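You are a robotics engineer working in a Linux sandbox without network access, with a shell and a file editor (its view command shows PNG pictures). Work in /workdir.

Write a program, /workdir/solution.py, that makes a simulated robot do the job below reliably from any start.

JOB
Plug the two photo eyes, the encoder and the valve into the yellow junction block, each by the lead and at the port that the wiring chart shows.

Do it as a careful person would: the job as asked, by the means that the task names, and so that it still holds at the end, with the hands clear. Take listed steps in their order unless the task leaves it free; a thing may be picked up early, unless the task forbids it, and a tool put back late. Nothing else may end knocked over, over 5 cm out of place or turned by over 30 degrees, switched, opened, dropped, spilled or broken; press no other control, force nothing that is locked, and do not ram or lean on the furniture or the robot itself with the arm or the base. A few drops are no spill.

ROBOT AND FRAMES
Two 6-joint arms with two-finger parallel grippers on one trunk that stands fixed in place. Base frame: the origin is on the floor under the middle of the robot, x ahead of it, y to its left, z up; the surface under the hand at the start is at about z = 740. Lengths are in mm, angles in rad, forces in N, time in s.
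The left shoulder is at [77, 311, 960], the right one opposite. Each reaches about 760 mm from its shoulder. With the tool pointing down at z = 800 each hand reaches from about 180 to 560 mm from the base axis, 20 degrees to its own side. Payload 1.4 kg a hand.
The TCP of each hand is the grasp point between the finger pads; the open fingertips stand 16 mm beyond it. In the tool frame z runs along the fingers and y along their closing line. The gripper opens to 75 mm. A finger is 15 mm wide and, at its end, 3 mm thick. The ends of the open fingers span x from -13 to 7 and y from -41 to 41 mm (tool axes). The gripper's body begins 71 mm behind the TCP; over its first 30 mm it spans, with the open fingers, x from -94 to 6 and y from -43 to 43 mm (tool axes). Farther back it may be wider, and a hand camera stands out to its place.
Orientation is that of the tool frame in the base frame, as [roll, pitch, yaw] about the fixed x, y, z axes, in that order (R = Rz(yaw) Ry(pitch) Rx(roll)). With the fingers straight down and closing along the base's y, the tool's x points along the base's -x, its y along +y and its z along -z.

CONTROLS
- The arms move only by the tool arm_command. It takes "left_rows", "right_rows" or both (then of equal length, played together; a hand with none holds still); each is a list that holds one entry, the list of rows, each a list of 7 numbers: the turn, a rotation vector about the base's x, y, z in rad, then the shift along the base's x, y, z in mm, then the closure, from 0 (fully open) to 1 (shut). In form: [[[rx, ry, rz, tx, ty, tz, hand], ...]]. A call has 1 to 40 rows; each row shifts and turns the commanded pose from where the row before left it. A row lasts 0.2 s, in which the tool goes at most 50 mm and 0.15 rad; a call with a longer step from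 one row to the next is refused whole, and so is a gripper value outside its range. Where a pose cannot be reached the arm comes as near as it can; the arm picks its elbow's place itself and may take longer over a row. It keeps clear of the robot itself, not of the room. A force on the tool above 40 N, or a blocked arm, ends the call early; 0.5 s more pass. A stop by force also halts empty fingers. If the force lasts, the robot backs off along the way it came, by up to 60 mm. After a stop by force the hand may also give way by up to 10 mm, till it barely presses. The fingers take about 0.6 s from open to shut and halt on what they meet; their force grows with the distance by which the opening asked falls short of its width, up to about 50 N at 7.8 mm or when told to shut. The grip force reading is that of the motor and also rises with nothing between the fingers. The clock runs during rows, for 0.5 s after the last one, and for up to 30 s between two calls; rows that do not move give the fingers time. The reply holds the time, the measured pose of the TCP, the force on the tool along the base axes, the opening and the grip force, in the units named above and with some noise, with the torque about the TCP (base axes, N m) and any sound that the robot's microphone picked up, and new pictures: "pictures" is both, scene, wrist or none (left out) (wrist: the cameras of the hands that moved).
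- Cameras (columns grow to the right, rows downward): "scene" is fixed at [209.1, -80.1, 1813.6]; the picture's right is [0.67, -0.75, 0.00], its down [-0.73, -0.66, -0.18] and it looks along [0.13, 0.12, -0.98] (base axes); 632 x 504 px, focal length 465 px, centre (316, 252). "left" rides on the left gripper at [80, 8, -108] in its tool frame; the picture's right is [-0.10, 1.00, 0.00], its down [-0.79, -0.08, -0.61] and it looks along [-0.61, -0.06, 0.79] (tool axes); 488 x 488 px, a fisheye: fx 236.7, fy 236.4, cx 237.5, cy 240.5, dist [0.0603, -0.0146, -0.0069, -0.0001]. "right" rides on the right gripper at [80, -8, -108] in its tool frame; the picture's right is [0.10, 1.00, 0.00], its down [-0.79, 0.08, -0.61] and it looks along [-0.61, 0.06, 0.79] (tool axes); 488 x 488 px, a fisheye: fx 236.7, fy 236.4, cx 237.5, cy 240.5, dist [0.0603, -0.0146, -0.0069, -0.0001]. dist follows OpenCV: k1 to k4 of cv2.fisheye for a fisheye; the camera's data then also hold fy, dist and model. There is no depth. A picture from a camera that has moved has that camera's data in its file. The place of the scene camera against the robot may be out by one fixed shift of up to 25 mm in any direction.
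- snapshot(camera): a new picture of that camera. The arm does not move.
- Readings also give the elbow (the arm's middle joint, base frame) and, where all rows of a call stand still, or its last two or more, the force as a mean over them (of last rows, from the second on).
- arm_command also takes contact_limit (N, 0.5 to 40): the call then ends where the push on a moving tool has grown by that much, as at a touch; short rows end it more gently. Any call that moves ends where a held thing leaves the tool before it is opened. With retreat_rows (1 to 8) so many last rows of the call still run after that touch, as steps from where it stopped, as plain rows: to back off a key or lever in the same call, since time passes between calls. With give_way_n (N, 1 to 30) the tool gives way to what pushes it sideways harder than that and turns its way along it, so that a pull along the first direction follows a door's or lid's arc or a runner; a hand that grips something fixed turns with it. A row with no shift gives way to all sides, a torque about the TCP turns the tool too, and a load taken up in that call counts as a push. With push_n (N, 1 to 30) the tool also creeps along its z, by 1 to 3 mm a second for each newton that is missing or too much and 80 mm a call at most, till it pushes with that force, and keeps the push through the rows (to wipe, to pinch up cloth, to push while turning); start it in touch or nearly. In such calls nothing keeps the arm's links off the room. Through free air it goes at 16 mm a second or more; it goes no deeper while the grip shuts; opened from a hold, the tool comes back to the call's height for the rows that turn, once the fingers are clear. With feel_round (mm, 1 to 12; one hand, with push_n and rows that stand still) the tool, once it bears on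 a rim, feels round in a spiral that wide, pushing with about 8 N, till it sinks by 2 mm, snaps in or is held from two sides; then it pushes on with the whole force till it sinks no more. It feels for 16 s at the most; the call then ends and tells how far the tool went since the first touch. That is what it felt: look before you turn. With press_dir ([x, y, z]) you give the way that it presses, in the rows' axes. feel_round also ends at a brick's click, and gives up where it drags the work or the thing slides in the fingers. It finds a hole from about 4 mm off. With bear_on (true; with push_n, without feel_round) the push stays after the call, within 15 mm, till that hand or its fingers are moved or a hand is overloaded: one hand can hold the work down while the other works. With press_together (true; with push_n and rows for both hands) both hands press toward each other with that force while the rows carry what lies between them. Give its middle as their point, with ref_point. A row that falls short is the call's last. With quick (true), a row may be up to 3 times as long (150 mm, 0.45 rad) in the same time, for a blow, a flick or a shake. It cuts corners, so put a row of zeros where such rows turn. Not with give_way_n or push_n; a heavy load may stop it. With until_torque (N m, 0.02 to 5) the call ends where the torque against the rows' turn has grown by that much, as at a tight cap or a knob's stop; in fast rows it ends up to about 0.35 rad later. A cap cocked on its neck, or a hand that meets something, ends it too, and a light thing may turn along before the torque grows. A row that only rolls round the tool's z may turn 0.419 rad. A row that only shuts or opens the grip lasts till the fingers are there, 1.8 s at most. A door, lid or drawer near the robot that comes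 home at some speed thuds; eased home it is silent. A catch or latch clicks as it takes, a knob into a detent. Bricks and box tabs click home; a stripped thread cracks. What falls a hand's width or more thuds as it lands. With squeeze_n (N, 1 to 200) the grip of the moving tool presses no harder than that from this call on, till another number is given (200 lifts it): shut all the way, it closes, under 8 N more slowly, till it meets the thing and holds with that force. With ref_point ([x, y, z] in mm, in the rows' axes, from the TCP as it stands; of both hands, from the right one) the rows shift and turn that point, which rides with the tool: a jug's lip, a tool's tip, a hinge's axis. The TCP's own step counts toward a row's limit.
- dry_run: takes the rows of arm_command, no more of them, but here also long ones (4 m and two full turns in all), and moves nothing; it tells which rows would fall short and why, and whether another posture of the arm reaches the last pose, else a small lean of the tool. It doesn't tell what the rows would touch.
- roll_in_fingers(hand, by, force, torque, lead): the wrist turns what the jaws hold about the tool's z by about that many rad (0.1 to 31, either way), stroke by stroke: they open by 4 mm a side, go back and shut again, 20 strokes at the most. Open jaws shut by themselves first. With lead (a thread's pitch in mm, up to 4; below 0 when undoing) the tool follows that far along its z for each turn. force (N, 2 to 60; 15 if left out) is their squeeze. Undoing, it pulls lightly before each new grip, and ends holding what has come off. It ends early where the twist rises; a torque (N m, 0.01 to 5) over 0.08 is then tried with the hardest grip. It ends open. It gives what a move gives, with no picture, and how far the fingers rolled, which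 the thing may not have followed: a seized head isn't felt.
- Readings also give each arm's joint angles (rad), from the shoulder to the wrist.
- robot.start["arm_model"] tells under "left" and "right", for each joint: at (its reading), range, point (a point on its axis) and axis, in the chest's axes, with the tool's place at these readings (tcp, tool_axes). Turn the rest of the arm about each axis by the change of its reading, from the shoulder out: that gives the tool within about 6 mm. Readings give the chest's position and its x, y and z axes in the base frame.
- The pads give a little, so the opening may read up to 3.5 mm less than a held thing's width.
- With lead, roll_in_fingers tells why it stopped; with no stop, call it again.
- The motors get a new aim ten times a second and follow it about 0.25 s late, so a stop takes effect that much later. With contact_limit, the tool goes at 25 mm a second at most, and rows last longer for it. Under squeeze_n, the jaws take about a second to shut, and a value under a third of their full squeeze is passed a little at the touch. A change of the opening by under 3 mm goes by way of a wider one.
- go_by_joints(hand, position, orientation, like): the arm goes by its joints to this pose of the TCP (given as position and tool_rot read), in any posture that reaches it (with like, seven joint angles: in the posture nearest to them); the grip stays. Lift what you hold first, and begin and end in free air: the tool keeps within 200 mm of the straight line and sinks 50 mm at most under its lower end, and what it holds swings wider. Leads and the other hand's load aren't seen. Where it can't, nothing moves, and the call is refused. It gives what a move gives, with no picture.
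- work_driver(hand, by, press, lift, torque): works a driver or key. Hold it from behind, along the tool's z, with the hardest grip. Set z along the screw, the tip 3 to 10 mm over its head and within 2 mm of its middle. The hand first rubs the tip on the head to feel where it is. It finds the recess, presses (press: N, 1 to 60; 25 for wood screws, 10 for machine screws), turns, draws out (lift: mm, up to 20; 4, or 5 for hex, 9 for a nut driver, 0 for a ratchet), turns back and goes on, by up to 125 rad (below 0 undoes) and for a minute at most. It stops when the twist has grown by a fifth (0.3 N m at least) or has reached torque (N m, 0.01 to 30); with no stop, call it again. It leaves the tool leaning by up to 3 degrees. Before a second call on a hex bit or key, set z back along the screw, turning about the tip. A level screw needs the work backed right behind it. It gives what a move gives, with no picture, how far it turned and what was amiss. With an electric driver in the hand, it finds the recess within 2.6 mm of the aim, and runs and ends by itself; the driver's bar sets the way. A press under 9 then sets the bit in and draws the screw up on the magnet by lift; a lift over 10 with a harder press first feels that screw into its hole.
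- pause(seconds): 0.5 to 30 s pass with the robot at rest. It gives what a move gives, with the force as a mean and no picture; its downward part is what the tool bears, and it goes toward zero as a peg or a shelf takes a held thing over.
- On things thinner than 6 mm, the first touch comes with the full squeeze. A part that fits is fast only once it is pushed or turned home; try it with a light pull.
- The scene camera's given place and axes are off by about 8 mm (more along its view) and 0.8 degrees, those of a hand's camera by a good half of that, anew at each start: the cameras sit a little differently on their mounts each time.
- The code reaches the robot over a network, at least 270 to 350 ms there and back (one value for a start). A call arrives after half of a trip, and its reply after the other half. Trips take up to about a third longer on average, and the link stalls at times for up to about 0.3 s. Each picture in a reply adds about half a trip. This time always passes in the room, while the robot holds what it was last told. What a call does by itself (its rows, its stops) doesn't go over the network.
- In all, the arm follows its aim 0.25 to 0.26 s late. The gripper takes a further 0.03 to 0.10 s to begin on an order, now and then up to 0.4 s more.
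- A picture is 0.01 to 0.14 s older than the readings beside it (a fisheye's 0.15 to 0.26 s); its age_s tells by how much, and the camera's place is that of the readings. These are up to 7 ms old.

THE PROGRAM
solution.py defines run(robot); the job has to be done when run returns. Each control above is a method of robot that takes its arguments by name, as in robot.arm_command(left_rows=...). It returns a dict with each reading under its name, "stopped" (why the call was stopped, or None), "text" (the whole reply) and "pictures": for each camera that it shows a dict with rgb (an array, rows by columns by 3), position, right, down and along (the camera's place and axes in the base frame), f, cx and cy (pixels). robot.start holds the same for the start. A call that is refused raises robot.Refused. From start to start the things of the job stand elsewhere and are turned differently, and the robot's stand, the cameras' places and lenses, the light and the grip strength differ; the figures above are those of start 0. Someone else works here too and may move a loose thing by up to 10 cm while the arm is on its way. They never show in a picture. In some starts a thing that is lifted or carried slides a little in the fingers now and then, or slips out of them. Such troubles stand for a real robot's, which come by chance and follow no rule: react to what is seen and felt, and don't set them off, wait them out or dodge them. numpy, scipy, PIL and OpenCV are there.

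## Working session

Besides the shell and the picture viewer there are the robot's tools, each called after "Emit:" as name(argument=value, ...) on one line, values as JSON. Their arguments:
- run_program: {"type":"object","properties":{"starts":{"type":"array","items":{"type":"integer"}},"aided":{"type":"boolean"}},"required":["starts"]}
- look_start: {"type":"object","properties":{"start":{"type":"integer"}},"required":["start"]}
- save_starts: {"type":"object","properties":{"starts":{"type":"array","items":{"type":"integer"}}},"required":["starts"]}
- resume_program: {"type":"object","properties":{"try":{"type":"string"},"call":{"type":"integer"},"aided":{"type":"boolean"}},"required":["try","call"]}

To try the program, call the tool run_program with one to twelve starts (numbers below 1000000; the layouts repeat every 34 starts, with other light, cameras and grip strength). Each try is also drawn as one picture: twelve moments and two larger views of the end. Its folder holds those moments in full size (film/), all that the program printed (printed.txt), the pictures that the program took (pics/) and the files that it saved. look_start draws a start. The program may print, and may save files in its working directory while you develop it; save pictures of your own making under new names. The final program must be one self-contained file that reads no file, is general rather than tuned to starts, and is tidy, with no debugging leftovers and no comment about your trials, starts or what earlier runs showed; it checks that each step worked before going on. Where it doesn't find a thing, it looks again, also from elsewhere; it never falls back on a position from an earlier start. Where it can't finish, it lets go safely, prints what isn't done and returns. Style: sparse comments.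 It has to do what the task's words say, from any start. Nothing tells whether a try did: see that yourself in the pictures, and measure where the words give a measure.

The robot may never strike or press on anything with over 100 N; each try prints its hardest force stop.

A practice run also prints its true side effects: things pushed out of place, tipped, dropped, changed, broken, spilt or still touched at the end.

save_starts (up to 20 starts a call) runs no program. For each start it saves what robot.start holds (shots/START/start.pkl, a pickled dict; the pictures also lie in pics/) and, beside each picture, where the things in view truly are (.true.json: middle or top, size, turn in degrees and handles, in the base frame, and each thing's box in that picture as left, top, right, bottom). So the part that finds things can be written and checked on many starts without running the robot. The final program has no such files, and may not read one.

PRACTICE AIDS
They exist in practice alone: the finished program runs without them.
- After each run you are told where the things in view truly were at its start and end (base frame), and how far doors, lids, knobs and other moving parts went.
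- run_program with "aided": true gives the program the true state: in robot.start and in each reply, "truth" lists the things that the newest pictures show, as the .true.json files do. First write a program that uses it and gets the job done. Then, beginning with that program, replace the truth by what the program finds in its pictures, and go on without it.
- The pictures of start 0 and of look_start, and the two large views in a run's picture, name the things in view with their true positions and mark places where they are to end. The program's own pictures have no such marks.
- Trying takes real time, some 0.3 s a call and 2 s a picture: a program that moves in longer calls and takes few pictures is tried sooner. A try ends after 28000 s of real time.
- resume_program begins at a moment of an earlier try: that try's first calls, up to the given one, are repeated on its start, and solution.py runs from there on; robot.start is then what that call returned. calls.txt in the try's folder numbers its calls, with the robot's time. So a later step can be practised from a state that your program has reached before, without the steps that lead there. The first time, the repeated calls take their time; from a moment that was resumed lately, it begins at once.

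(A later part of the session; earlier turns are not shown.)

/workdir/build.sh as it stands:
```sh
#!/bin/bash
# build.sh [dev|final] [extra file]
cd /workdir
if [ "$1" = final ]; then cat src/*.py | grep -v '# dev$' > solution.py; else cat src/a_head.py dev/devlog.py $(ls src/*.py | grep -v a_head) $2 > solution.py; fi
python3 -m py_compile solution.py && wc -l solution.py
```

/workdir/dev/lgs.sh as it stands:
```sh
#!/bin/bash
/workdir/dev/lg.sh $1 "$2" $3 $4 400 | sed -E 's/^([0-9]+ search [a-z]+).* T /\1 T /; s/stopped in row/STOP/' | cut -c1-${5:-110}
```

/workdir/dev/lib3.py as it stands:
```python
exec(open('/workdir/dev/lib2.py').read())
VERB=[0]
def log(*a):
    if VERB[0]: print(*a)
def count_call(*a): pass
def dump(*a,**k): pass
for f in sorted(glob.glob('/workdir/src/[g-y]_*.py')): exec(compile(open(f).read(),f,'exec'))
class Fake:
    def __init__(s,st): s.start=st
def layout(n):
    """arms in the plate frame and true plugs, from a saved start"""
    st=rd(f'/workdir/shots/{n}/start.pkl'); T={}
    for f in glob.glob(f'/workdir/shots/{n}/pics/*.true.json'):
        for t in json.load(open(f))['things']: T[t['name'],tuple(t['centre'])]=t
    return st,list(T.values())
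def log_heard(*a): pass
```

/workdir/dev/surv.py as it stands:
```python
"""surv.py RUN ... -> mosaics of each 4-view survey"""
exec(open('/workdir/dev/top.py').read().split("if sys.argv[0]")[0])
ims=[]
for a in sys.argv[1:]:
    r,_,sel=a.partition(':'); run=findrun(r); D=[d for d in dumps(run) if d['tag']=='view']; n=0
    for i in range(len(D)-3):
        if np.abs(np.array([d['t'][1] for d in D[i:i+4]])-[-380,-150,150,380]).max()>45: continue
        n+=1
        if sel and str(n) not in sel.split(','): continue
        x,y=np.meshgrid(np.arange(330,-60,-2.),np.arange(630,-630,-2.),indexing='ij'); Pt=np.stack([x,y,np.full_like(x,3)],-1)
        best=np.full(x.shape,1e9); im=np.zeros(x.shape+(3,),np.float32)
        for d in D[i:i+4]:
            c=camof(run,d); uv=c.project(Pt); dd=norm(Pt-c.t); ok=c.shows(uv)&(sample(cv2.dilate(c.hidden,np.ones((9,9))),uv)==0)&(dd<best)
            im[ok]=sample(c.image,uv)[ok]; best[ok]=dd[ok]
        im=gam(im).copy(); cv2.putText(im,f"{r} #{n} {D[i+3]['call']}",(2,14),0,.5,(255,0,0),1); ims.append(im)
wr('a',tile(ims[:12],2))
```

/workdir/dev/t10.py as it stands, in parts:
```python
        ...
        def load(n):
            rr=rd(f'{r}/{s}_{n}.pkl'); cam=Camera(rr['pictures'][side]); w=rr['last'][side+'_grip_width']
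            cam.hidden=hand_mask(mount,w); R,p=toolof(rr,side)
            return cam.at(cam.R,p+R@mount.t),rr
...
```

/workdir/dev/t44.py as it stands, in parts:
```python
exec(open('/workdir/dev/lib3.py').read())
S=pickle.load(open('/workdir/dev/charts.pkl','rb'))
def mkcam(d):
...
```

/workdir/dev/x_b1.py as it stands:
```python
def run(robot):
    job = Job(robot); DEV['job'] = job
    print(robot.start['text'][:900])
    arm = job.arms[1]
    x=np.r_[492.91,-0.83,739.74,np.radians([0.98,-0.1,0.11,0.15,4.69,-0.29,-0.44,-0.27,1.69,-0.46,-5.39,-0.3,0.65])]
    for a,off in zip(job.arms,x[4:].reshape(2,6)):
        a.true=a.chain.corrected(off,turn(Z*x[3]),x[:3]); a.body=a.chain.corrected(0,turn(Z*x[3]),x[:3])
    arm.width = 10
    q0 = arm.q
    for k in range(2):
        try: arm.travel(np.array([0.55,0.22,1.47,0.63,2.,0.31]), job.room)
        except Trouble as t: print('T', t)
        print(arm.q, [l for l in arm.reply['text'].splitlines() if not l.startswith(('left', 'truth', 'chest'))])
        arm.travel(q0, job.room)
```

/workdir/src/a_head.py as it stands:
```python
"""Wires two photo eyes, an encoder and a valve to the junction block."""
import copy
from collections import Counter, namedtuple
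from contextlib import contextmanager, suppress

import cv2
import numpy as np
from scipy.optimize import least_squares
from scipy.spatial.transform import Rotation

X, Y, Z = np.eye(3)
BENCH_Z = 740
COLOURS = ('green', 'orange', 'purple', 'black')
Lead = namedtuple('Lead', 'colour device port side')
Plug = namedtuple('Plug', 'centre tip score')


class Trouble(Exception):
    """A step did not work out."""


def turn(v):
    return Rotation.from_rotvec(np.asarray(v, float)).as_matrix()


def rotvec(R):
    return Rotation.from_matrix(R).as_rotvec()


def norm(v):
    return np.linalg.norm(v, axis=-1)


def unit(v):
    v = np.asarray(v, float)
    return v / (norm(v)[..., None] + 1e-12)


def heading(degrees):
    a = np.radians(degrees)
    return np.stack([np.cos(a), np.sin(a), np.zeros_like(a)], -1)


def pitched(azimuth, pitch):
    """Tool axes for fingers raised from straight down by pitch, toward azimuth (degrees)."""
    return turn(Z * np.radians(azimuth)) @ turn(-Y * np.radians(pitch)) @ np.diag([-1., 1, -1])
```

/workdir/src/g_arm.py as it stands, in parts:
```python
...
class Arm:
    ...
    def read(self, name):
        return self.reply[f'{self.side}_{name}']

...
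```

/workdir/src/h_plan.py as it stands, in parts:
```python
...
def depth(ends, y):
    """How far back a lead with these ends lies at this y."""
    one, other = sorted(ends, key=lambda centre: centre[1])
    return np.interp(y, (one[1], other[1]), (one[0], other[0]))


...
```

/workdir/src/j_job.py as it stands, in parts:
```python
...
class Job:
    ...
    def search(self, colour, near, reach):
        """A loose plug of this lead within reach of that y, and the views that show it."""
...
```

```bash
cd /workdir; ./build.sh dev dev/x_b1.py; dev/lgs.sh 030_start5 'plan|###|search|hover|down|shut|held|tail|!!|pins' 0 150 220; cat dev/v.py | head -30; python3 dev/surv.py 030_start5
```

```text
1650 solution.py
25 search orange T [130 280 7] 90 [202 -228 8] 90
25 search green T [104 215 8] 90 [117 -304 8] 90
25 search purple T [236 264 8] 90 [272 -254 8] 90
25 search black T [193 365 8] 90 [144 -152 8] 90
25 pins [-199]
29 search green T [104 215 8] 90 [117 -304 8] 90
29 plan 15.5 left [88 -1 -5 0 0 5.8] [80 558 95 -20]
31 hover [103.3  213.9 7.8] [-0 1  0] 0.8 [103.3 214.1 7.5] [-0 1  0] 0.8
39 down [-0.5 0 0.5] -0.5 [-4.7 0 1.4]
41 shut [-0.8 2.8 1.1] -1.4 [-0 0.1 -0.2] 12.1 [-2.2 -0.4 5.1]
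45 held [-9.6 -0 11.3] [-1 -0 -0] 0.6 12.1
54 ### green carried
64 search orange T [129 281 7] 90 [202 -227 8] 90
64 search green T [81 558 8] 90 [95 41 8] 90
64 search purple T [235 265 8] 90 [272 -253 8] 90
64 search black T [193 366 8] 90 [144 -151 8] 90
64 pins [-85]
69 search black T [193 366 8] 90 [144 -151 8] 90
69 plan 33.7 right [102 1 20 0 0 22.2] [125 -558 -105 20]
71 hover [145 -150.8 7] [-0.1 -0.9 -0] 0.7 [145.1 -150.6 6.8] [-0.1 -0.9 -0] 0.7 [26.4 -135.4 16.9] [0.6 -0.7 0] 0.4
79 down [-0.7 -2.3 -0] 0.9 [-4.6 -1 1.4]
81 shut [-0.9 -0.4 1.2] -0.8 [0.2 0.1 -0.2] 11.9 [0.1 0.1 4.8]
85 held [3.2 0.3 14.5] [0.9 -0 -0.2] 0.5 11.9
93 ### black carried
102 search orange T [93 145 13] 92 [197 -259 9] 90
102 search green T [81 557 9] 90 [95 38 9] 90
102 search purple T [235 264 9] 90 [271 -254 9] 90
102 search black T [114 -43 9] 90 [121 -556 10] 88
102 pins []
106 search orange T [93 145 13] 92 [197 -259 9] 90
106 plan 25.8 left [115 1 0 0 0 3.5] [125 558 115 -20]
108 hover [97.5 144 8.1] [-1  0 -0] 0.7 [98.6 143.8 7.1] [-1  0 0] 0.7
116 down [-1.6 -0.1 1.5] -0.6 [-4.1 1.4 0.2]
118 shut [-1 -1 2] -1.3 [0.1 0.1 0.1] 11.8 [-2.1 0.4 3.7]
122 held [7 -0.3 9.7] [0.9 0 -0.4] 0.6 11.6
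131 ### orange carried
141 search orange T [122 567 12] 80 [225 98 9] 90
141 search green T [80 558 9] 90 [94 39 9] 90
141 search purple T [235 264 9] 90 [271 -254 9] 90
141 search black T [114 -42 9] 90 [121 -555 10] 88
145 search green T [80 558 9] 90 [94 39 9] 90
145 plan 8.4 left [63 1 5 0 0 8.4] None
147 hover [95.5 36.5 7.5] [-0 -1  0] 0.8 [95.5 36.4 7.6] [-0 -1  -0] 0.8
"""v.py RUN cols scale [x0,y0,x1,y1] call[:tag] ... -> view/a.png"""
exec(open('/workdir/dev/lib3.py').read())
def dumps(run):
    out=[]
    with open(run+'/dumps.pkl','rb') as f:
        while True:
            try: out.append(pickle.load(f))
            except EOFError: break
    calls=sorted({d['call'] for d in out})
    for d in out: d.setdefault('npic',calls.index(d['call']))
    return out
def camof(run,d):
    rgb=cv2.imread(d.get('file') or sorted([f for f in glob.glob(run+'/pics/*.png') if '/000_' not in f],key=lambda f:int(f.split('/')[-1].split('_')[0]))[d['npic']])[:,:,::-1].copy()
    cam=Camera(dict(rgb=rgb,position=d['t'],right=d['R'][:,0],down=d['R'][:,1],along=d['R'][:,2],f=d['f'][0],fy=d['f'][1],cx=d['c'][0],cy=d['c'][1],dist=d['k']))
    cam.hidden=np.unpackbits(d['hidden'])[:488*488].reshape(488,488)
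    return cam
def findrun(s): return sorted(glob.glob(f'/workdir/runs/{s}' if '_' in s else f'/workdir/runs/*_start{s}'))[-1]
def draw(run,d,box,sc,plain=False):
    cam=camof(run,d); x0,y0,x1,y1=box; im=gam(zoom(cam.rgb,x0,y0,x1,y1,sc)) if sc>=1 else gam(cv2.resize(cam.rgb[y0:y1,x0:x1],None,fx=sc,fy=sc,interpolation=cv2.INTER_AREA))
    def pts(P,col):
        for u,v in (cam.project(P)+.5-[x0,y0])*sc: cv2.circle(im,(int(u),int(v)),0 if sc<3 else 1,col,-1)
    if not plain:
        if d['tag']=='reg':
            room=Room(); room.seated=d['seated']; pts(Outline(cam,room.solids,BENCH,cam.hidden).P,(255,0,255))
        for k,p in enumerate(d.get('plugs',[])):
            p=Plug(*p); A=plug_axes(p.tip,Y+.01*X); o=Outline(cam.within(A,p.centre),plug_model(d['colour'])); pts(p.centre+o.P@A.T,(255,0,0) if k==0 else (255,255,0))
    cv2.putText(im,f"{d['call']} {d['tag']}",(2,12),0,.45,(255,255,255),1)
    return im
if __name__=='__main__' and sys.argv[0].endswith('v.py'):
    run=findrun(sys.argv[1]); D=dumps(run); cols=int(sys.argv[2]); sc=float(sys.argv[3]); A=sys.argv[4:]; box=(0,0,488,488)
```

Emit:
resume_program(try="030_start16", call=13)

```text
start 16: the program crashed; ended at 41 s after 0 calls; force stops 0; side effects: none; picture: runs/031_start16/film.png
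truly, at the start (base frame, mm): orange lead middle [640.0, 86.0, 743.0]; orange plug middle [601.0, 342.0, 747.0], turned 8.0 degrees; orange plug middle [680.0, -170.0, 747.0], turned 9.0 degrees; green lead middle [589.0, 5.0, 743.0]; green plug middle [586.0, 264.0, 747.0], turned 179.0 degrees; green plug middle [592.0, -255.0, 747.0], turned -180.0 degrees; purple lead middle [748.0, 79.0, 743.0]; purple plug middle [770.0, 338.0, 747.0], turned 175.0 degrees; purple plug middle [727.0, -180.0, 747.0], turned -4.0 degrees; black lead middle [649.0, -28.0, 744.0]; black plug middle [663.0, 231.0, 747.0], turned -178.0 degrees; black plug middle [642.0, -287.0, 746.0], turned 0.0 degrees
truly, at the end (base frame, mm): orange lead middle [640.0, 86.0, 743.0]; orange plug middle [601.0, 342.0, 747.0], turned 8.0 degrees; orange plug middle [680.0, -170.0, 747.0], turned 9.0 degrees; green lead middle [589.0, 5.0, 743.0]; green plug middle [586.0, 264.0, 747.0], turned 179.0 degrees; green plug middle [592.0, -255.0, 747.0], turned -180.0 degrees; purple lead middle [748.0, 79.0, 743.0]; purple plug middle [770.0, 338.0, 747.0], turned 175.0 degrees; purple plug middle [727.0, -180.0, 747.0], turned -4.0 degrees; black lead middle [649.0, -28.0, 744.0]; black plug middle [642.0, -287.0, 746.0], turned 0.0 degrees; wiring chart middle [881.0, -89.0, 873.0], turned -87.0 degrees
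Traceback (most recent call last):
  File "solution.py", line 1638, in run
    job = Job(robot); DEV['job'] = job
  File "solution.py", line 1146, in __init__
    self.arms = [Arm(robot, side, self.fit[:3]) for side in ('left', 'right')]
                 ~~~^^^^^^^^^^^^^^^^^^^^^^^^^^^
  File "solution.py", line 761, in __init__
    self.eye = Camera(robot.start['pictures'][side]).within(*self.reading[::-1])
                      ~~~~~~~~~~~~~~~~~~~~~~~^^^^^^
KeyError: 'left'
```

```bash
cd /workdir; sed -i "s/^    job = Job(robot); DEV\['job'\] = job/    robot.start['pictures']['left'] = robot.start['pictures']['right']\n    job = Job(robot); DEV['job'] = job/" dev/x_b1.py; ./build.sh dev dev/x_b1.py; python3 dev/v.py 030_start5 4 1 23:- 62:- 100:- 139:- 189:- 191:- 204 245
```

```text
1651 solution.py
```

Emit:
resume_program(try="030_start16", call=13)

```text
start 16: the program ran to its end; ended at 54 s after 4 calls; force stops 0; side effects: none; picture: runs/032_start16/film.png
truly, at the start (base frame, mm): orange lead middle [640.0, 86.0, 743.0]; orange plug middle [601.0, 342.0, 747.0], turned 8.0 degrees; orange plug middle [680.0, -170.0, 747.0], turned 9.0 degrees; green lead middle [589.0, 5.0, 743.0]; green plug middle [586.0, 264.0, 747.0], turned 179.0 degrees; green plug middle [592.0, -255.0, 747.0], turned -180.0 degrees; purple lead middle [748.0, 79.0, 743.0]; purple plug middle [770.0, 338.0, 747.0], turned 175.0 degrees; purple plug middle [727.0, -180.0, 747.0], turned -4.0 degrees; black lead middle [649.0, -28.0, 744.0]; black plug middle [663.0, 231.0, 747.0], turned -178.0 degrees; black plug middle [642.0, -287.0, 746.0], turned 0.0 degrees
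truly, at the end (base frame, mm): orange lead middle [640.0, 86.0, 743.0]; orange plug middle [680.0, -170.0, 747.0], turned 9.0 degrees; green lead middle [589.0, 5.0, 743.0]; green plug middle [592.0, -255.0, 747.0], turned -180.0 degrees; purple lead middle [748.0, 79.0, 743.0]; purple plug middle [727.0, -180.0, 747.0], turned -4.0 degrees; black lead middle [649.0, -28.0, 744.0]; black plug middle [642.0, -287.0, 746.0], turned 0.0 degrees; wiring chart middle [881.0, -89.0, 873.0], turned -87.0 degrees
time_s: 40.8
left_position: [260.7, 462.2, 975.9]
left_tool_rot: [3.137, 0.0, -3.133]
left_force: [0.0, -0.6, 0.1]
left_mean force: [-0.15, -0.17, -0.05]
left_wrist_torque: [0.01, 0.01, 0.0]
left_grip_width: 10.0
left_gripper_force: 0.1
left_joint angles: [-0.583, 0.079, 0.0, 1.761, 1.299, 1.574, -0.576]
left_elbow: [94.0, 319.1, 1224.7]
right_position: [549.7, -129.4, 911.4]
right_tool_rot: [3.026, 0.016, 1.951]
right_force: [-4.7, -1.7, -1.1]
right_mean force: [-5.37, -1.09, -1.16]
right_wrist_torque: [0.0, -0.05, 0.03]
right_grip_width: 9.9
right_gripper_force: 0.1
right_joint angles: [0.251, 1.054, 0.0, 0.515, 1.456, 1.573, 1.442]
right_elbow: [300.0, -241.0, 1094.0]
right joints allow a turn about the tool's z of: [0.524, 0.0]
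chest position: [-0.0, -0.2, 960.0]
chest axes: [[1.0, 0.0, 0.0], [0.0, 1.0, 0.0], [0.0, 0.0, 1.0]]
[0.55 0.22 1.49 0.62 2.01 0.32] ['time_s: 44.2', 'right_position: [488.2, -103.6, 1055.0]', 'right_tool_rot: [-3.063, 0.899, -3.061]', 'right_force: [-0.2, -0.6, -1.4]', 'right_wrist_torque: [0.07, -0.01, 0.02]', 'right_grip_width: 9.9', 'right_gripper_force: 0.1', 'right_joint angles: [0.555, 0.22, 0.0, 1.491, 0.618, 2.012, 0.319]', 'right_elbow: [128.6, -259.3, 1218.2]', "right joints allow a turn about the tool's z of: [1.745, -2.443]"]
[0.54 0.23 1.47 0.62 1.98 0.31] ['time_s: 50.8', 'right_position: [492.2, -102.2, 1058.0]', 'right_tool_rot: [-3.089, 0.897, -3.065]', 'right_force: [0.2, 1.0, -0.6]', 'right_wrist_torque: [-0.04, 0.0, -0.01]', 'right_grip_width: 9.9', 'right_gripper_force: 0.1', 'right_joint angles: [0.543, 0.229, 0.0, 1.466, 0.623, 1.979, 0.311]', 'right_elbow: [129.0, -259.4, 1216.5]', "right joints allow a turn about the tool's z of: [1.745, -2.443]"]
```

View /workdir/view/a.png

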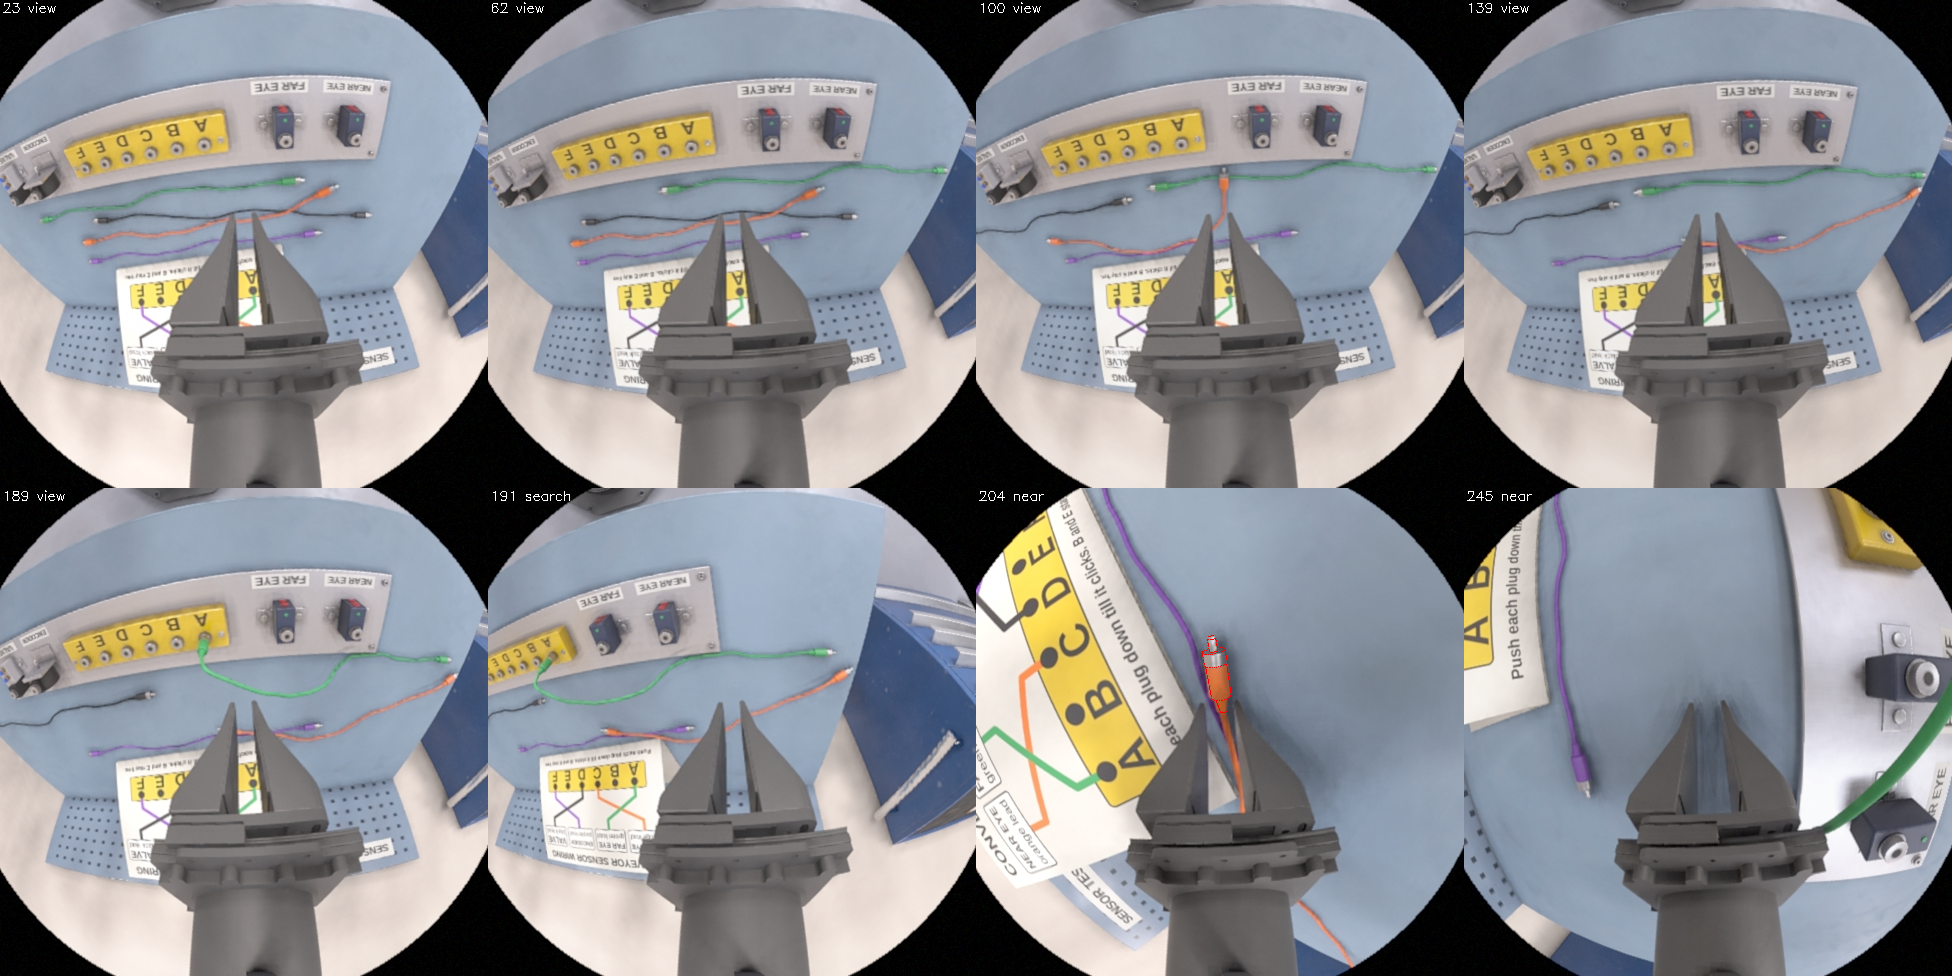

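```bash
cd /workdir; for r in runs/030_*; do echo "$r: $(grep pins $r/log.txt | awk '{$1="";$2="";$3="";print}' | tr -d ' ' | tr '\n' ' ') | $(grep '###' $r/log.txt | grep -v -E ' in$|carried' | cut -d' ' -f1,4- | head -8 | tr '\n' ';') | $(tail -1 $r/calls.txt)"; done
```

```text
runs/030_start1: [-222] [-186] [-125] [-50]  |  | 581 1321.3 s arm_command
runs/030_start10: [-189] [] [-46] [-90]  |  | 595 1395.9 s arm_command
runs/030_start11: [] [-113] [-89] [-38]  |  | 598 1381.5 s arm_command
runs/030_start13: [-233] [-177] [-138] [-49]  |  | 592 1412.3 s arm_command
runs/030_start15: [-138] [-132] [-88] [-55]  |  | 615 1390.6 s arm_command
runs/030_start16:  |  | 15 50.7 s arm_command
runs/030_start18: [] [-153] [] [-24]  |  | 589 1382.0 s arm_command
runs/030_start19: [-172] [-141] [-139] [-12]  |  | 587 1335.7 s arm_command
runs/030_start22: [-189] [-152] [-54] [-85]  |  | 578 1366.5 s arm_command
runs/030_start5: [-199] [-85] [] []  | 204 another cable lies across the orange plug;245 the orange plug has sprung away;261 no loose orange plug is to be seen;275 no loose orange plug is to be seen;289 no loose orange plug is to be seen;311 no loose orange plug is to be seen;325 no loose orange plug is to be seen;339 no loose orange plug is to be seen; | 380 977.2 s arm_command
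runs/030_start6: [-125] [-210] [-69] [-75]  | 219 orange fetched;412 black fetched;600 the right arm stopped in row 8 (right hand): the force on the tool changed by as much as was asked; the commanded pose now lies on the row's line, as far along as the tool got; | 669 1548.0 s arm_command
runs/030_start8: [-170] [-135] [-84] []  |  | 601 1396.3 s arm_command
```

```bash
cd /workdir; cat src/e_wiring.py; cat > dev/t71.py <<'E'
exec(open('/workdir/dev/lib3.py').read())
L=pickle.load(open('/workdir/dev/layouts.pkl','rb'))
for n,l in L.items():
    st,T=layout(n)
    ch=[t for t in T if 'chart' in t['name']]
    if not ch: print(n,'no chart'); continue
    t=ch[0]; c=np.array(t['centre'],float); a=np.radians(t.get('turn',t.get('turned',0)))
    if n==0: print(t, l.keys())
    u=np.array([np.cos(a),np.sin(a),0]); back=np.cross(Z,u); back*=np.sign(back[0])
    feet=[c-96.5*back+s*210*u for s in (1,-1)]
    out=[]
    for col,ps in l['plugs'].items():
        if len(ps)<2: continue
        one,other=sorted(p[1] for p in ps)
        out+=[(round(depth(ps,y)-x),col,round(x),round(y)) for x,y,_ in feet if one+60<y<other-60]
    print(n,l['plate'],max(out,default=None))
E
python3 dev/t71.py
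```

```text
# Chart frame: x into its face, y to the left, z up the face from its foot; mm.
CHART_LEAN = turn(Y * np.radians(30))
CHART_PORTS = {port: (0, 137.5 - 55 * k, 117) for k, port in enumerate('ABCDEF')}
CHART_DEVICES = {name: (0, 152 - 101.3 * k, 189) for k, name in enumerate(('near eye', 'far eye', 'encoder', 'valve'))}
CHART = [Box('label', (0, 1), (-210, 210), (0, 303)), Box('yellow', (-.2, 0), (-168, 168), (47, 106)),
         *[Cyl('black', 0, (y, 91), 9, (-.4, -.2)) for _, y, _ in CHART_PORTS.values()]]


def line_colour(cam, place):
    """The colour of the upright line at this place of the chart: '' for bare paper, None where it is not in view."""
    uv = cam.project(np.add(place, [[(0, y, z) for z in (-3, 0, 3)] for y in range(-16, 17, 2)]))
    if not cam.shows(uv).all() or sample(cam.hidden, uv).any():
        return None
    across = features(sample(cam.image, uv).mean(1))
    inks = (across[5:-5] - across[across[:, 0].argmax()]) / SPREAD
    ink = inks[norm(inks).argmax()]
    looks = unit(np.array([np.subtract(LOOKS[colour], LOOKS['label']) for colour in COLOURS]) / SPREAD)
    log('   ink', ink, looks @ unit(ink))  # dev
    return COLOURS[(looks @ ink).argmax()] if norm(ink) > 1.2 else ''


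def read_chart(cam):
    """The leads that the chart asks for and the two ends of its foot; None unless the picture shows all of it."""
    place = spot_bar(cam, 66, (280, 440), (30, 200))
    if place is None:
        return None
    axes = turn(Z * place[3])
    face, share = register(cam.within(axes @ CHART_LEAN, place[:3] - 38 * axes[:, 0]), CHART, 1.5)
    log('chart', place, share)  # dev
    devices, ports = ({name: line_colour(face, at) for name, at in names.items()} for names in (CHART_DEVICES, CHART_PORTS))
    if share < .4 or Counter(devices.values()) != Counter(COLOURS) or Counter(ports.values()) != Counter(COLOURS + ('', '')):
        return None
    leads = [Lead(colour, device, port, np.sign(SOCKETS[device][1])) for device, colour in devices.items() for port in ports if ports[port] == colour]
    return leads, (cam.t + (np.outer([-210, 210], Y) - face.t) @ face.R @ cam.R.T) * [1, 1, 0]


0 no chart
1 no chart
2 no chart
3 no chart
4 no chart
5 no chart
6 no chart
7 no chart
8 no chart
9 no chart
10 no chart
11 no chart
12 no chart
13 no chart
14 no chart
15 no chart
16 no chart
17 no chart
18 no chart
19 no chart
20 no chart
22 no chart
23 no chart
24 no chart
25 no chart
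26 no chart
27 no chart
28 no chart
29 no chart
30 no chart
31 no chart
32 no chart
33 no chart
```

```bash
cd /workdir; python3 - <<'E'
import pickle
c=pickle.load(open('dev/charts.pkl','rb')); print(type(c), len(c)); k=list(c)[0]; print(k, c[k])
E
grep -H 'chart (' runs/02[7-9]_*/log.txt -A1 | head -8 | cut -c1-600
```

```text
<class 'list'> 32
runs/027_start12/log.txt:16 50 chart ([Lead(colour='orange', device='near eye', port='C', side=1.0), Lead(colour='green', device='far eye', port='A', side=1.0), Lead(colour='purple', device='encoder', port='F', side=-1.0), Lead(colour='black', device='valve', port='D', side=-1.0)], array([[ 260.57, -126.03,    0.  ],
runs/027_start12/log.txt-       [ 319.92,  289.76,    0.  ]]))
--
runs/027_start2/log.txt:15 48 chart ([Lead(colour='orange', device='near eye', port='C', side=1.0), Lead(colour='green', device='far eye', port='A', side=1.0), Lead(colour='purple', device='encoder', port='F', side=-1.0), Lead(colour='black', device='valve', port='D', side=-1.0)], array([[ 284.15, -151.28,    0.  ],
runs/027_start2/log.txt-       [ 328.01,  266.43,    0.  ]]))
--
runs/027_start23/log.txt:15 48 chart ([Lead(colour='orange', device='near eye', port='C', side=1.0), Lead(colour='green', device='far eye', port='A', side=1.0), Lead(colour='purple', device='encoder', port='F', side=-1.0), Lead(colour='black', device='valve', port='D', side=-1.0)], array([[ 324.31, -264.08,   -0.  ],
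runs/027_start23/log.txt-       [ 279.44,  153.41,    0.  ]]))Traceback (most recent call last):
  File "<stdin>", line 2, in <module>
TypeError: list indices must be integers or slices, not dict
```

```bash
cd /workdir; cat > dev/t71.py <<'E'
exec(open('/workdir/dev/lib3.py').read())
import re
L=pickle.load(open('/workdir/dev/layouts.pkl','rb'))
C=pickle.load(open('/workdir/dev/charts.pkl','rb')); print({k:(v if k not in('hidden',) else 0) for k,v in C[0].items() if k not in ('R','t','f','c','k','rgb')})
for f in sorted(glob.glob('/workdir/runs/0[23]*_start*/log.txt')):
    s=open(f).read()
    m=re.search(r'array\(\[\[(.*?)\],\s*\[(.*?)\]\]',s[s.find('chart (['):],re.S) if 'chart ([' in s else None
    if not m: continue
    feet=np.array([[float(v) for v in g.split(',')] for g in m.groups()])
    n=int(f.split('start')[1].split('/')[0])%34; l=L[n]; o=np.r_[l['plate'][:2],0]
    out=[]
    for col,ps in l['plugs'].items():
        ps=[np.array(p)-o for p in ps]
        one,other=sorted(p[1] for p in ps)
        out+=[(round(depth(ps,y)-x),col,round(x),round(y),np.round(sorted(ps,key=lambda p:p[1]))[:,:2].tolist()) for x,y,_ in feet if one+60<y<other-60]
    print(f.split('/')[3],l['plate'],max(out,default=None))
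E
python3 dev/t71.py
```

```text
{'run': '_start0', 'cam': {'rgb': array([[[1, 0, 0],
        [0, 0, 0],
        [1, 0, 0],
        ...,
        [0, 0, 0],
        [1, 0, 1],
        [2, 0, 1]],

       [[0, 0, 0],
        [0, 0, 0],
        [0, 1, 1],
        ...,
        [1, 0, 1],
        [2, 0, 2],
        [1, 0, 1]],

       [[0, 0, 0],
        [0, 0, 0],
        [0, 0, 0],
        ...,
        [1, 0, 0],
        [0, 0, 0],
        [1, 1, 1]],

       ...,

       [[1, 0, 1],
        [1, 0, 1],
        [0, 0, 0],
        ...,
        [0, 0, 0],
        [0, 0, 0],
        [0, 0, 1]],

       [[0, 0, 1],
        [0, 0, 0],
        [0, 0, 1],
        ...,
        [1, 1, 1],
        [0, 0, 0],
        [0, 0, 0]],

       [[1, 0, 1],
        [0, 0, 0],
        [1, 0, 1],
        ...,
        [0, 0, 0],
        [0, 0, 0],
        [0, 0, 0]]], shape=(488, 488, 3), dtype=uint8), 'image': array([[[1., 0., 0.],
        [0., 0., 0.],
        [1., 0., 0.],
        ...,
        [0., 0., 0.],
        [1., 0., 1.],
        [2., 0., 1.]],

       [[0., 0., 0.],
        [0., 0., 0.],
        [0., 1., 1.],
        ...,
        [1., 0., 1.],
        [2., 0., 2.],
        [1., 0., 1.]],

       [[0., 0., 0.],
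        [0., 0., 0.],
        [0., 0., 0.],
        ...,
        [1., 0., 0.],
        [0., 0., 0.],
        [1., 1., 1.]],

       ...,

       [[1., 0., 1.],
        [1., 0., 1.],
        [0., 0., 0.],
        ...,
        [0., 0., 0.],
        [0., 0., 0.],
        [0., 0., 1.]],

       [[0., 0., 1.],
        [0., 0., 0.],
        [0., 0., 1.],
        ...,
        [1., 1., 1.],
        [0., 0., 0.],
        [0., 0., 0.]],

       [[1., 0., 1.],
        [0., 0., 0.],
        [1., 0., 1.],
        ...,
        [0., 0., 0.],
        [0., 0., 0.],
        [0., 0., 0.]]], shape=(488, 488, 3), dtype=float32), 't': array([-33.12,  42.2 , 262.16]), 'R': array([[ 0.08,  0.12,  0.99],
       [ 0.99, -0.08, -0.07],
       [ 0.07,  0.99, -0.13]]), 'f': array([236.7, 236.4]), 'c': array([237.5, 240.5]), 'k': array([ 0.06, -0.01, -0.01, -0.  ]), 'hidden': array([[0, 0, 0, ..., 0, 0, 0],
       [0, 0, 0, ..., 0, 0, 0],
       [0, 0, 0, ..., 0, 0, 0],
       ...,
       [0, 0, 0, ..., 0, 0, 0],
       [0, 0, 0, ..., 0, 0, 0],
       [0, 0, 0, ..., 0, 0, 0]], shape=(488, 488), dtype=uint8), 'tones': {}}, 'reg': {'rgb': array([[[1, 0, 0],
        [0, 0, 0],
        [1, 0, 0],
        ...,
        [0, 0, 0],
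        [1, 0, 1],
        [2, 0, 1]],

       [[0, 0, 0],
        [0, 0, 0],
        [0, 1, 1],
        ...,
        [1, 0, 1],
        [2, 0, 2],
        [1, 0, 1]],

       [[0, 0, 0],
        [0, 0, 0],
        [0, 0, 0],
        ...,
        [1, 0, 0],
        [0, 0, 0],
        [1, 1, 1]],

       ...,

       [[1, 0, 1],
        [1, 0, 1],
        [0, 0, 0],
        ...,
        [0, 0, 0],
        [0, 0, 0],
        [0, 0, 1]],

       [[0, 0, 1],
        [0, 0, 0],
        [0, 0, 1],
        ...,
        [1, 1, 1],
        [0, 0, 0],
        [0, 0, 0]],

       [[1, 0, 1],
        [0, 0, 0],
        [1, 0, 1],
        ...,
        [0, 0, 0],
        [0, 0, 0],
        [0, 0, 0]]], shape=(488, 488, 3), dtype=uint8), 'image': array([[[1., 0., 0.],
        [0., 0., 0.],
        [1., 0., 0.],
        ...,
        [0., 0., 0.],
        [1., 0., 1.],
        [2., 0., 1.]],

       [[0., 0., 0.],
        [0., 0., 0.],
        [0., 1., 1.],
        ...,
        [1., 0., 1.],
        [2., 0., 2.],
        [1., 0., 1.]],

       [[0., 0., 0.],
        [0., 0., 0.],
        [0., 0., 0.],
        ...,
        [1., 0., 0.],
        [0., 0., 0.],
        [1., 1., 1.]],

       ...,

       [[1., 0., 1.],
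        [1., 0., 1.],
        [0., 0., 0.],
        ...,
        [0., 0., 0.],
        [0., 0., 0.],
        [0., 0., 1.]],

       [[0., 0., 1.],
        [0., 0., 0.],
        [0., 0., 1.],
        ...,
        [1., 1., 1.],
        [0., 0., 0.],
        [0., 0., 0.]],

       [[1., 0., 1.],
        [0., 0., 0.],
        [1., 0., 1.],
        ...,
        [0., 0., 0.],
        [0., 0., 0.],
        [0., 0., 0.]]], shape=(488, 488, 3), dtype=float32), 't': array([-33.12,  42.2 , 262.16]), 'R': array([[ 0.08,  0.12,  0.99],
       [ 0.99, -0.08, -0.07],
       [ 0.07,  0.99, -0.13]]), 'f': array([236.7, 236.4]), 'c': array([237.5, 240.5]), 'k': array([ 0.06, -0.01, -0.01, -0.  ]), 'hidden': array([[0, 0, 0, ..., 0, 0, 0],
       [0, 0, 0, ..., 0, 0, 0],
       [0, 0, 0, ..., 0, 0, 0],
       ...,
       [0, 0, 0, ..., 0, 0, 0],
       [0, 0, 0, ..., 0, 0, 0],
       [0, 0, 0, ..., 0, 0, 0]], shape=(488, 488), dtype=uint8), 'tones': {}}, 'share': 0.0, 'O': array([439.4,   0. , 740. ]), 'chart': {'name': 'wiring chart', 'centre': [846.0, -16.0, 873.0], 'size': [420.0, 193.0, 265.0], 'yaw': -94.0, 'tilt': 0, 'foot_top_z': [740.0, 1005.0]}}
027_start12 [343.04 -52.07] (12, 'purple', 261, -126, [[290.0, -259.0], [223.0, 252.0]])
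027_start2 [440.36 -49.95] (-56, 'purple', 284, -151, [[237.0, -342.0], [214.0, 177.0]])
027_start23 [441.36  -0.54] (29, 'purple', 279, 153, [[227.0, -221.0], [337.0, 282.0]])
027_start25 [446.86  21.98] (-101, 'purple', 256, -215, [[132.0, -347.0], [221.0, 165.0]])
027_start26 [435.47  17.06] (20, 'purple', 260, -166, [[308.0, -332.0], [224.0, 179.0]])
027_start28 [334.36  24.47] (-52, 'purple', 300, -110, [[234.0, -459.0], [256.0, 60.0]])
027_start3 [441.    1.6] (-71, 'purple', 309, 154, [[243.0, -260.0], [236.0, 259.0]])
027_start30 [ 441.12 -106.27] (-74, 'black', 266, 208, [[181.0, -173.0], [197.0, 341.0]])
027_start32 [442.55   0.94] (-88, 'orange', 289, -147, [[205.0, -230.0], [180.0, 271.0]])
027_start4 [ 486.73 -100.27] (-38, 'purple', 296, -166, [[262.0, -320.0], [249.0, 200.0]])
027_start7 [443.65  -8.23] (-74, 'purple', 298, -104, [[201.0, -345.0], [249.0, 172.0]])
027_start9 [492.55  57.19] (-115, 'purple', 301, -105, [[212.0, -223.0], [103.0, 278.0]])
028_start12 [343.04 -52.07] (12, 'purple', 261, -124, [[290.0, -259.0], [223.0, 252.0]])
028_start23 [441.36  -0.54] (30, 'purple', 279, 154, [[227.0, -221.0], [337.0, 282.0]])
028_start26 [435.47  17.06] (20, 'purple', 260, -165, [[308.0, -332.0], [224.0, 179.0]])
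029_start12 [343.04 -52.07] (12, 'purple', 260, -125, [[290.0, -259.0], [223.0, 252.0]])
029_start23 [441.36  -0.54] (29, 'purple', 280, 153, [[227.0, -221.0], [337.0, 282.0]])
029_start26 [435.47  17.06] (21, 'purple', 259, -166, [[308.0, -332.0], [224.0, 179.0]])
030_start1 [437.21  -1.78] (-48, 'purple', 326, -109, [[311.0, -308.0], [227.0, 205.0]])
030_start10 [431.68  73.06] (-132, 'black', 281, -194, [[151.0, -315.0], [140.0, 204.0]])
030_start11 [ 388.9 -119.3] (-37, 'purple', 278, -146, [[238.0, -377.0], [244.0, 143.0]])
030_start13 [341.23 -49.28] (-50, 'purple', 332, -147, [[308.0, -293.0], [217.0, 219.0]])
030_start15 [438.36   5.3 ] (-54, 'purple', 308, 256, [[211.0, -160.0], [264.0, 357.0]])
030_start18 [438.     0.46] (-21, 'purple', 284, -120, [[303.0, -357.0], [217.0, 155.0]])
030_start19 [492.74   0.33] (-15, 'purple', 272, -186, [[268.0, -290.0], [212.0, 227.0]])
030_start22 [493.91  -2.15] (-58, 'purple', 298, 155, [[255.0, -176.0], [232.0, 337.0]])
030_start5 [491.29   1.73] (-87, 'black', 263, 206, [[143.0, -153.0], [191.0, 364.0]])
030_start6 [ 492.26 -101.59] (-72, 'orange', 271, 244, [[200.0, -157.0], [199.0, 362.0]])
030_start8 [442.71  -4.02] (-86, 'orange', 307, -226, [[230.0, -356.0], [190.0, 160.0]])
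```

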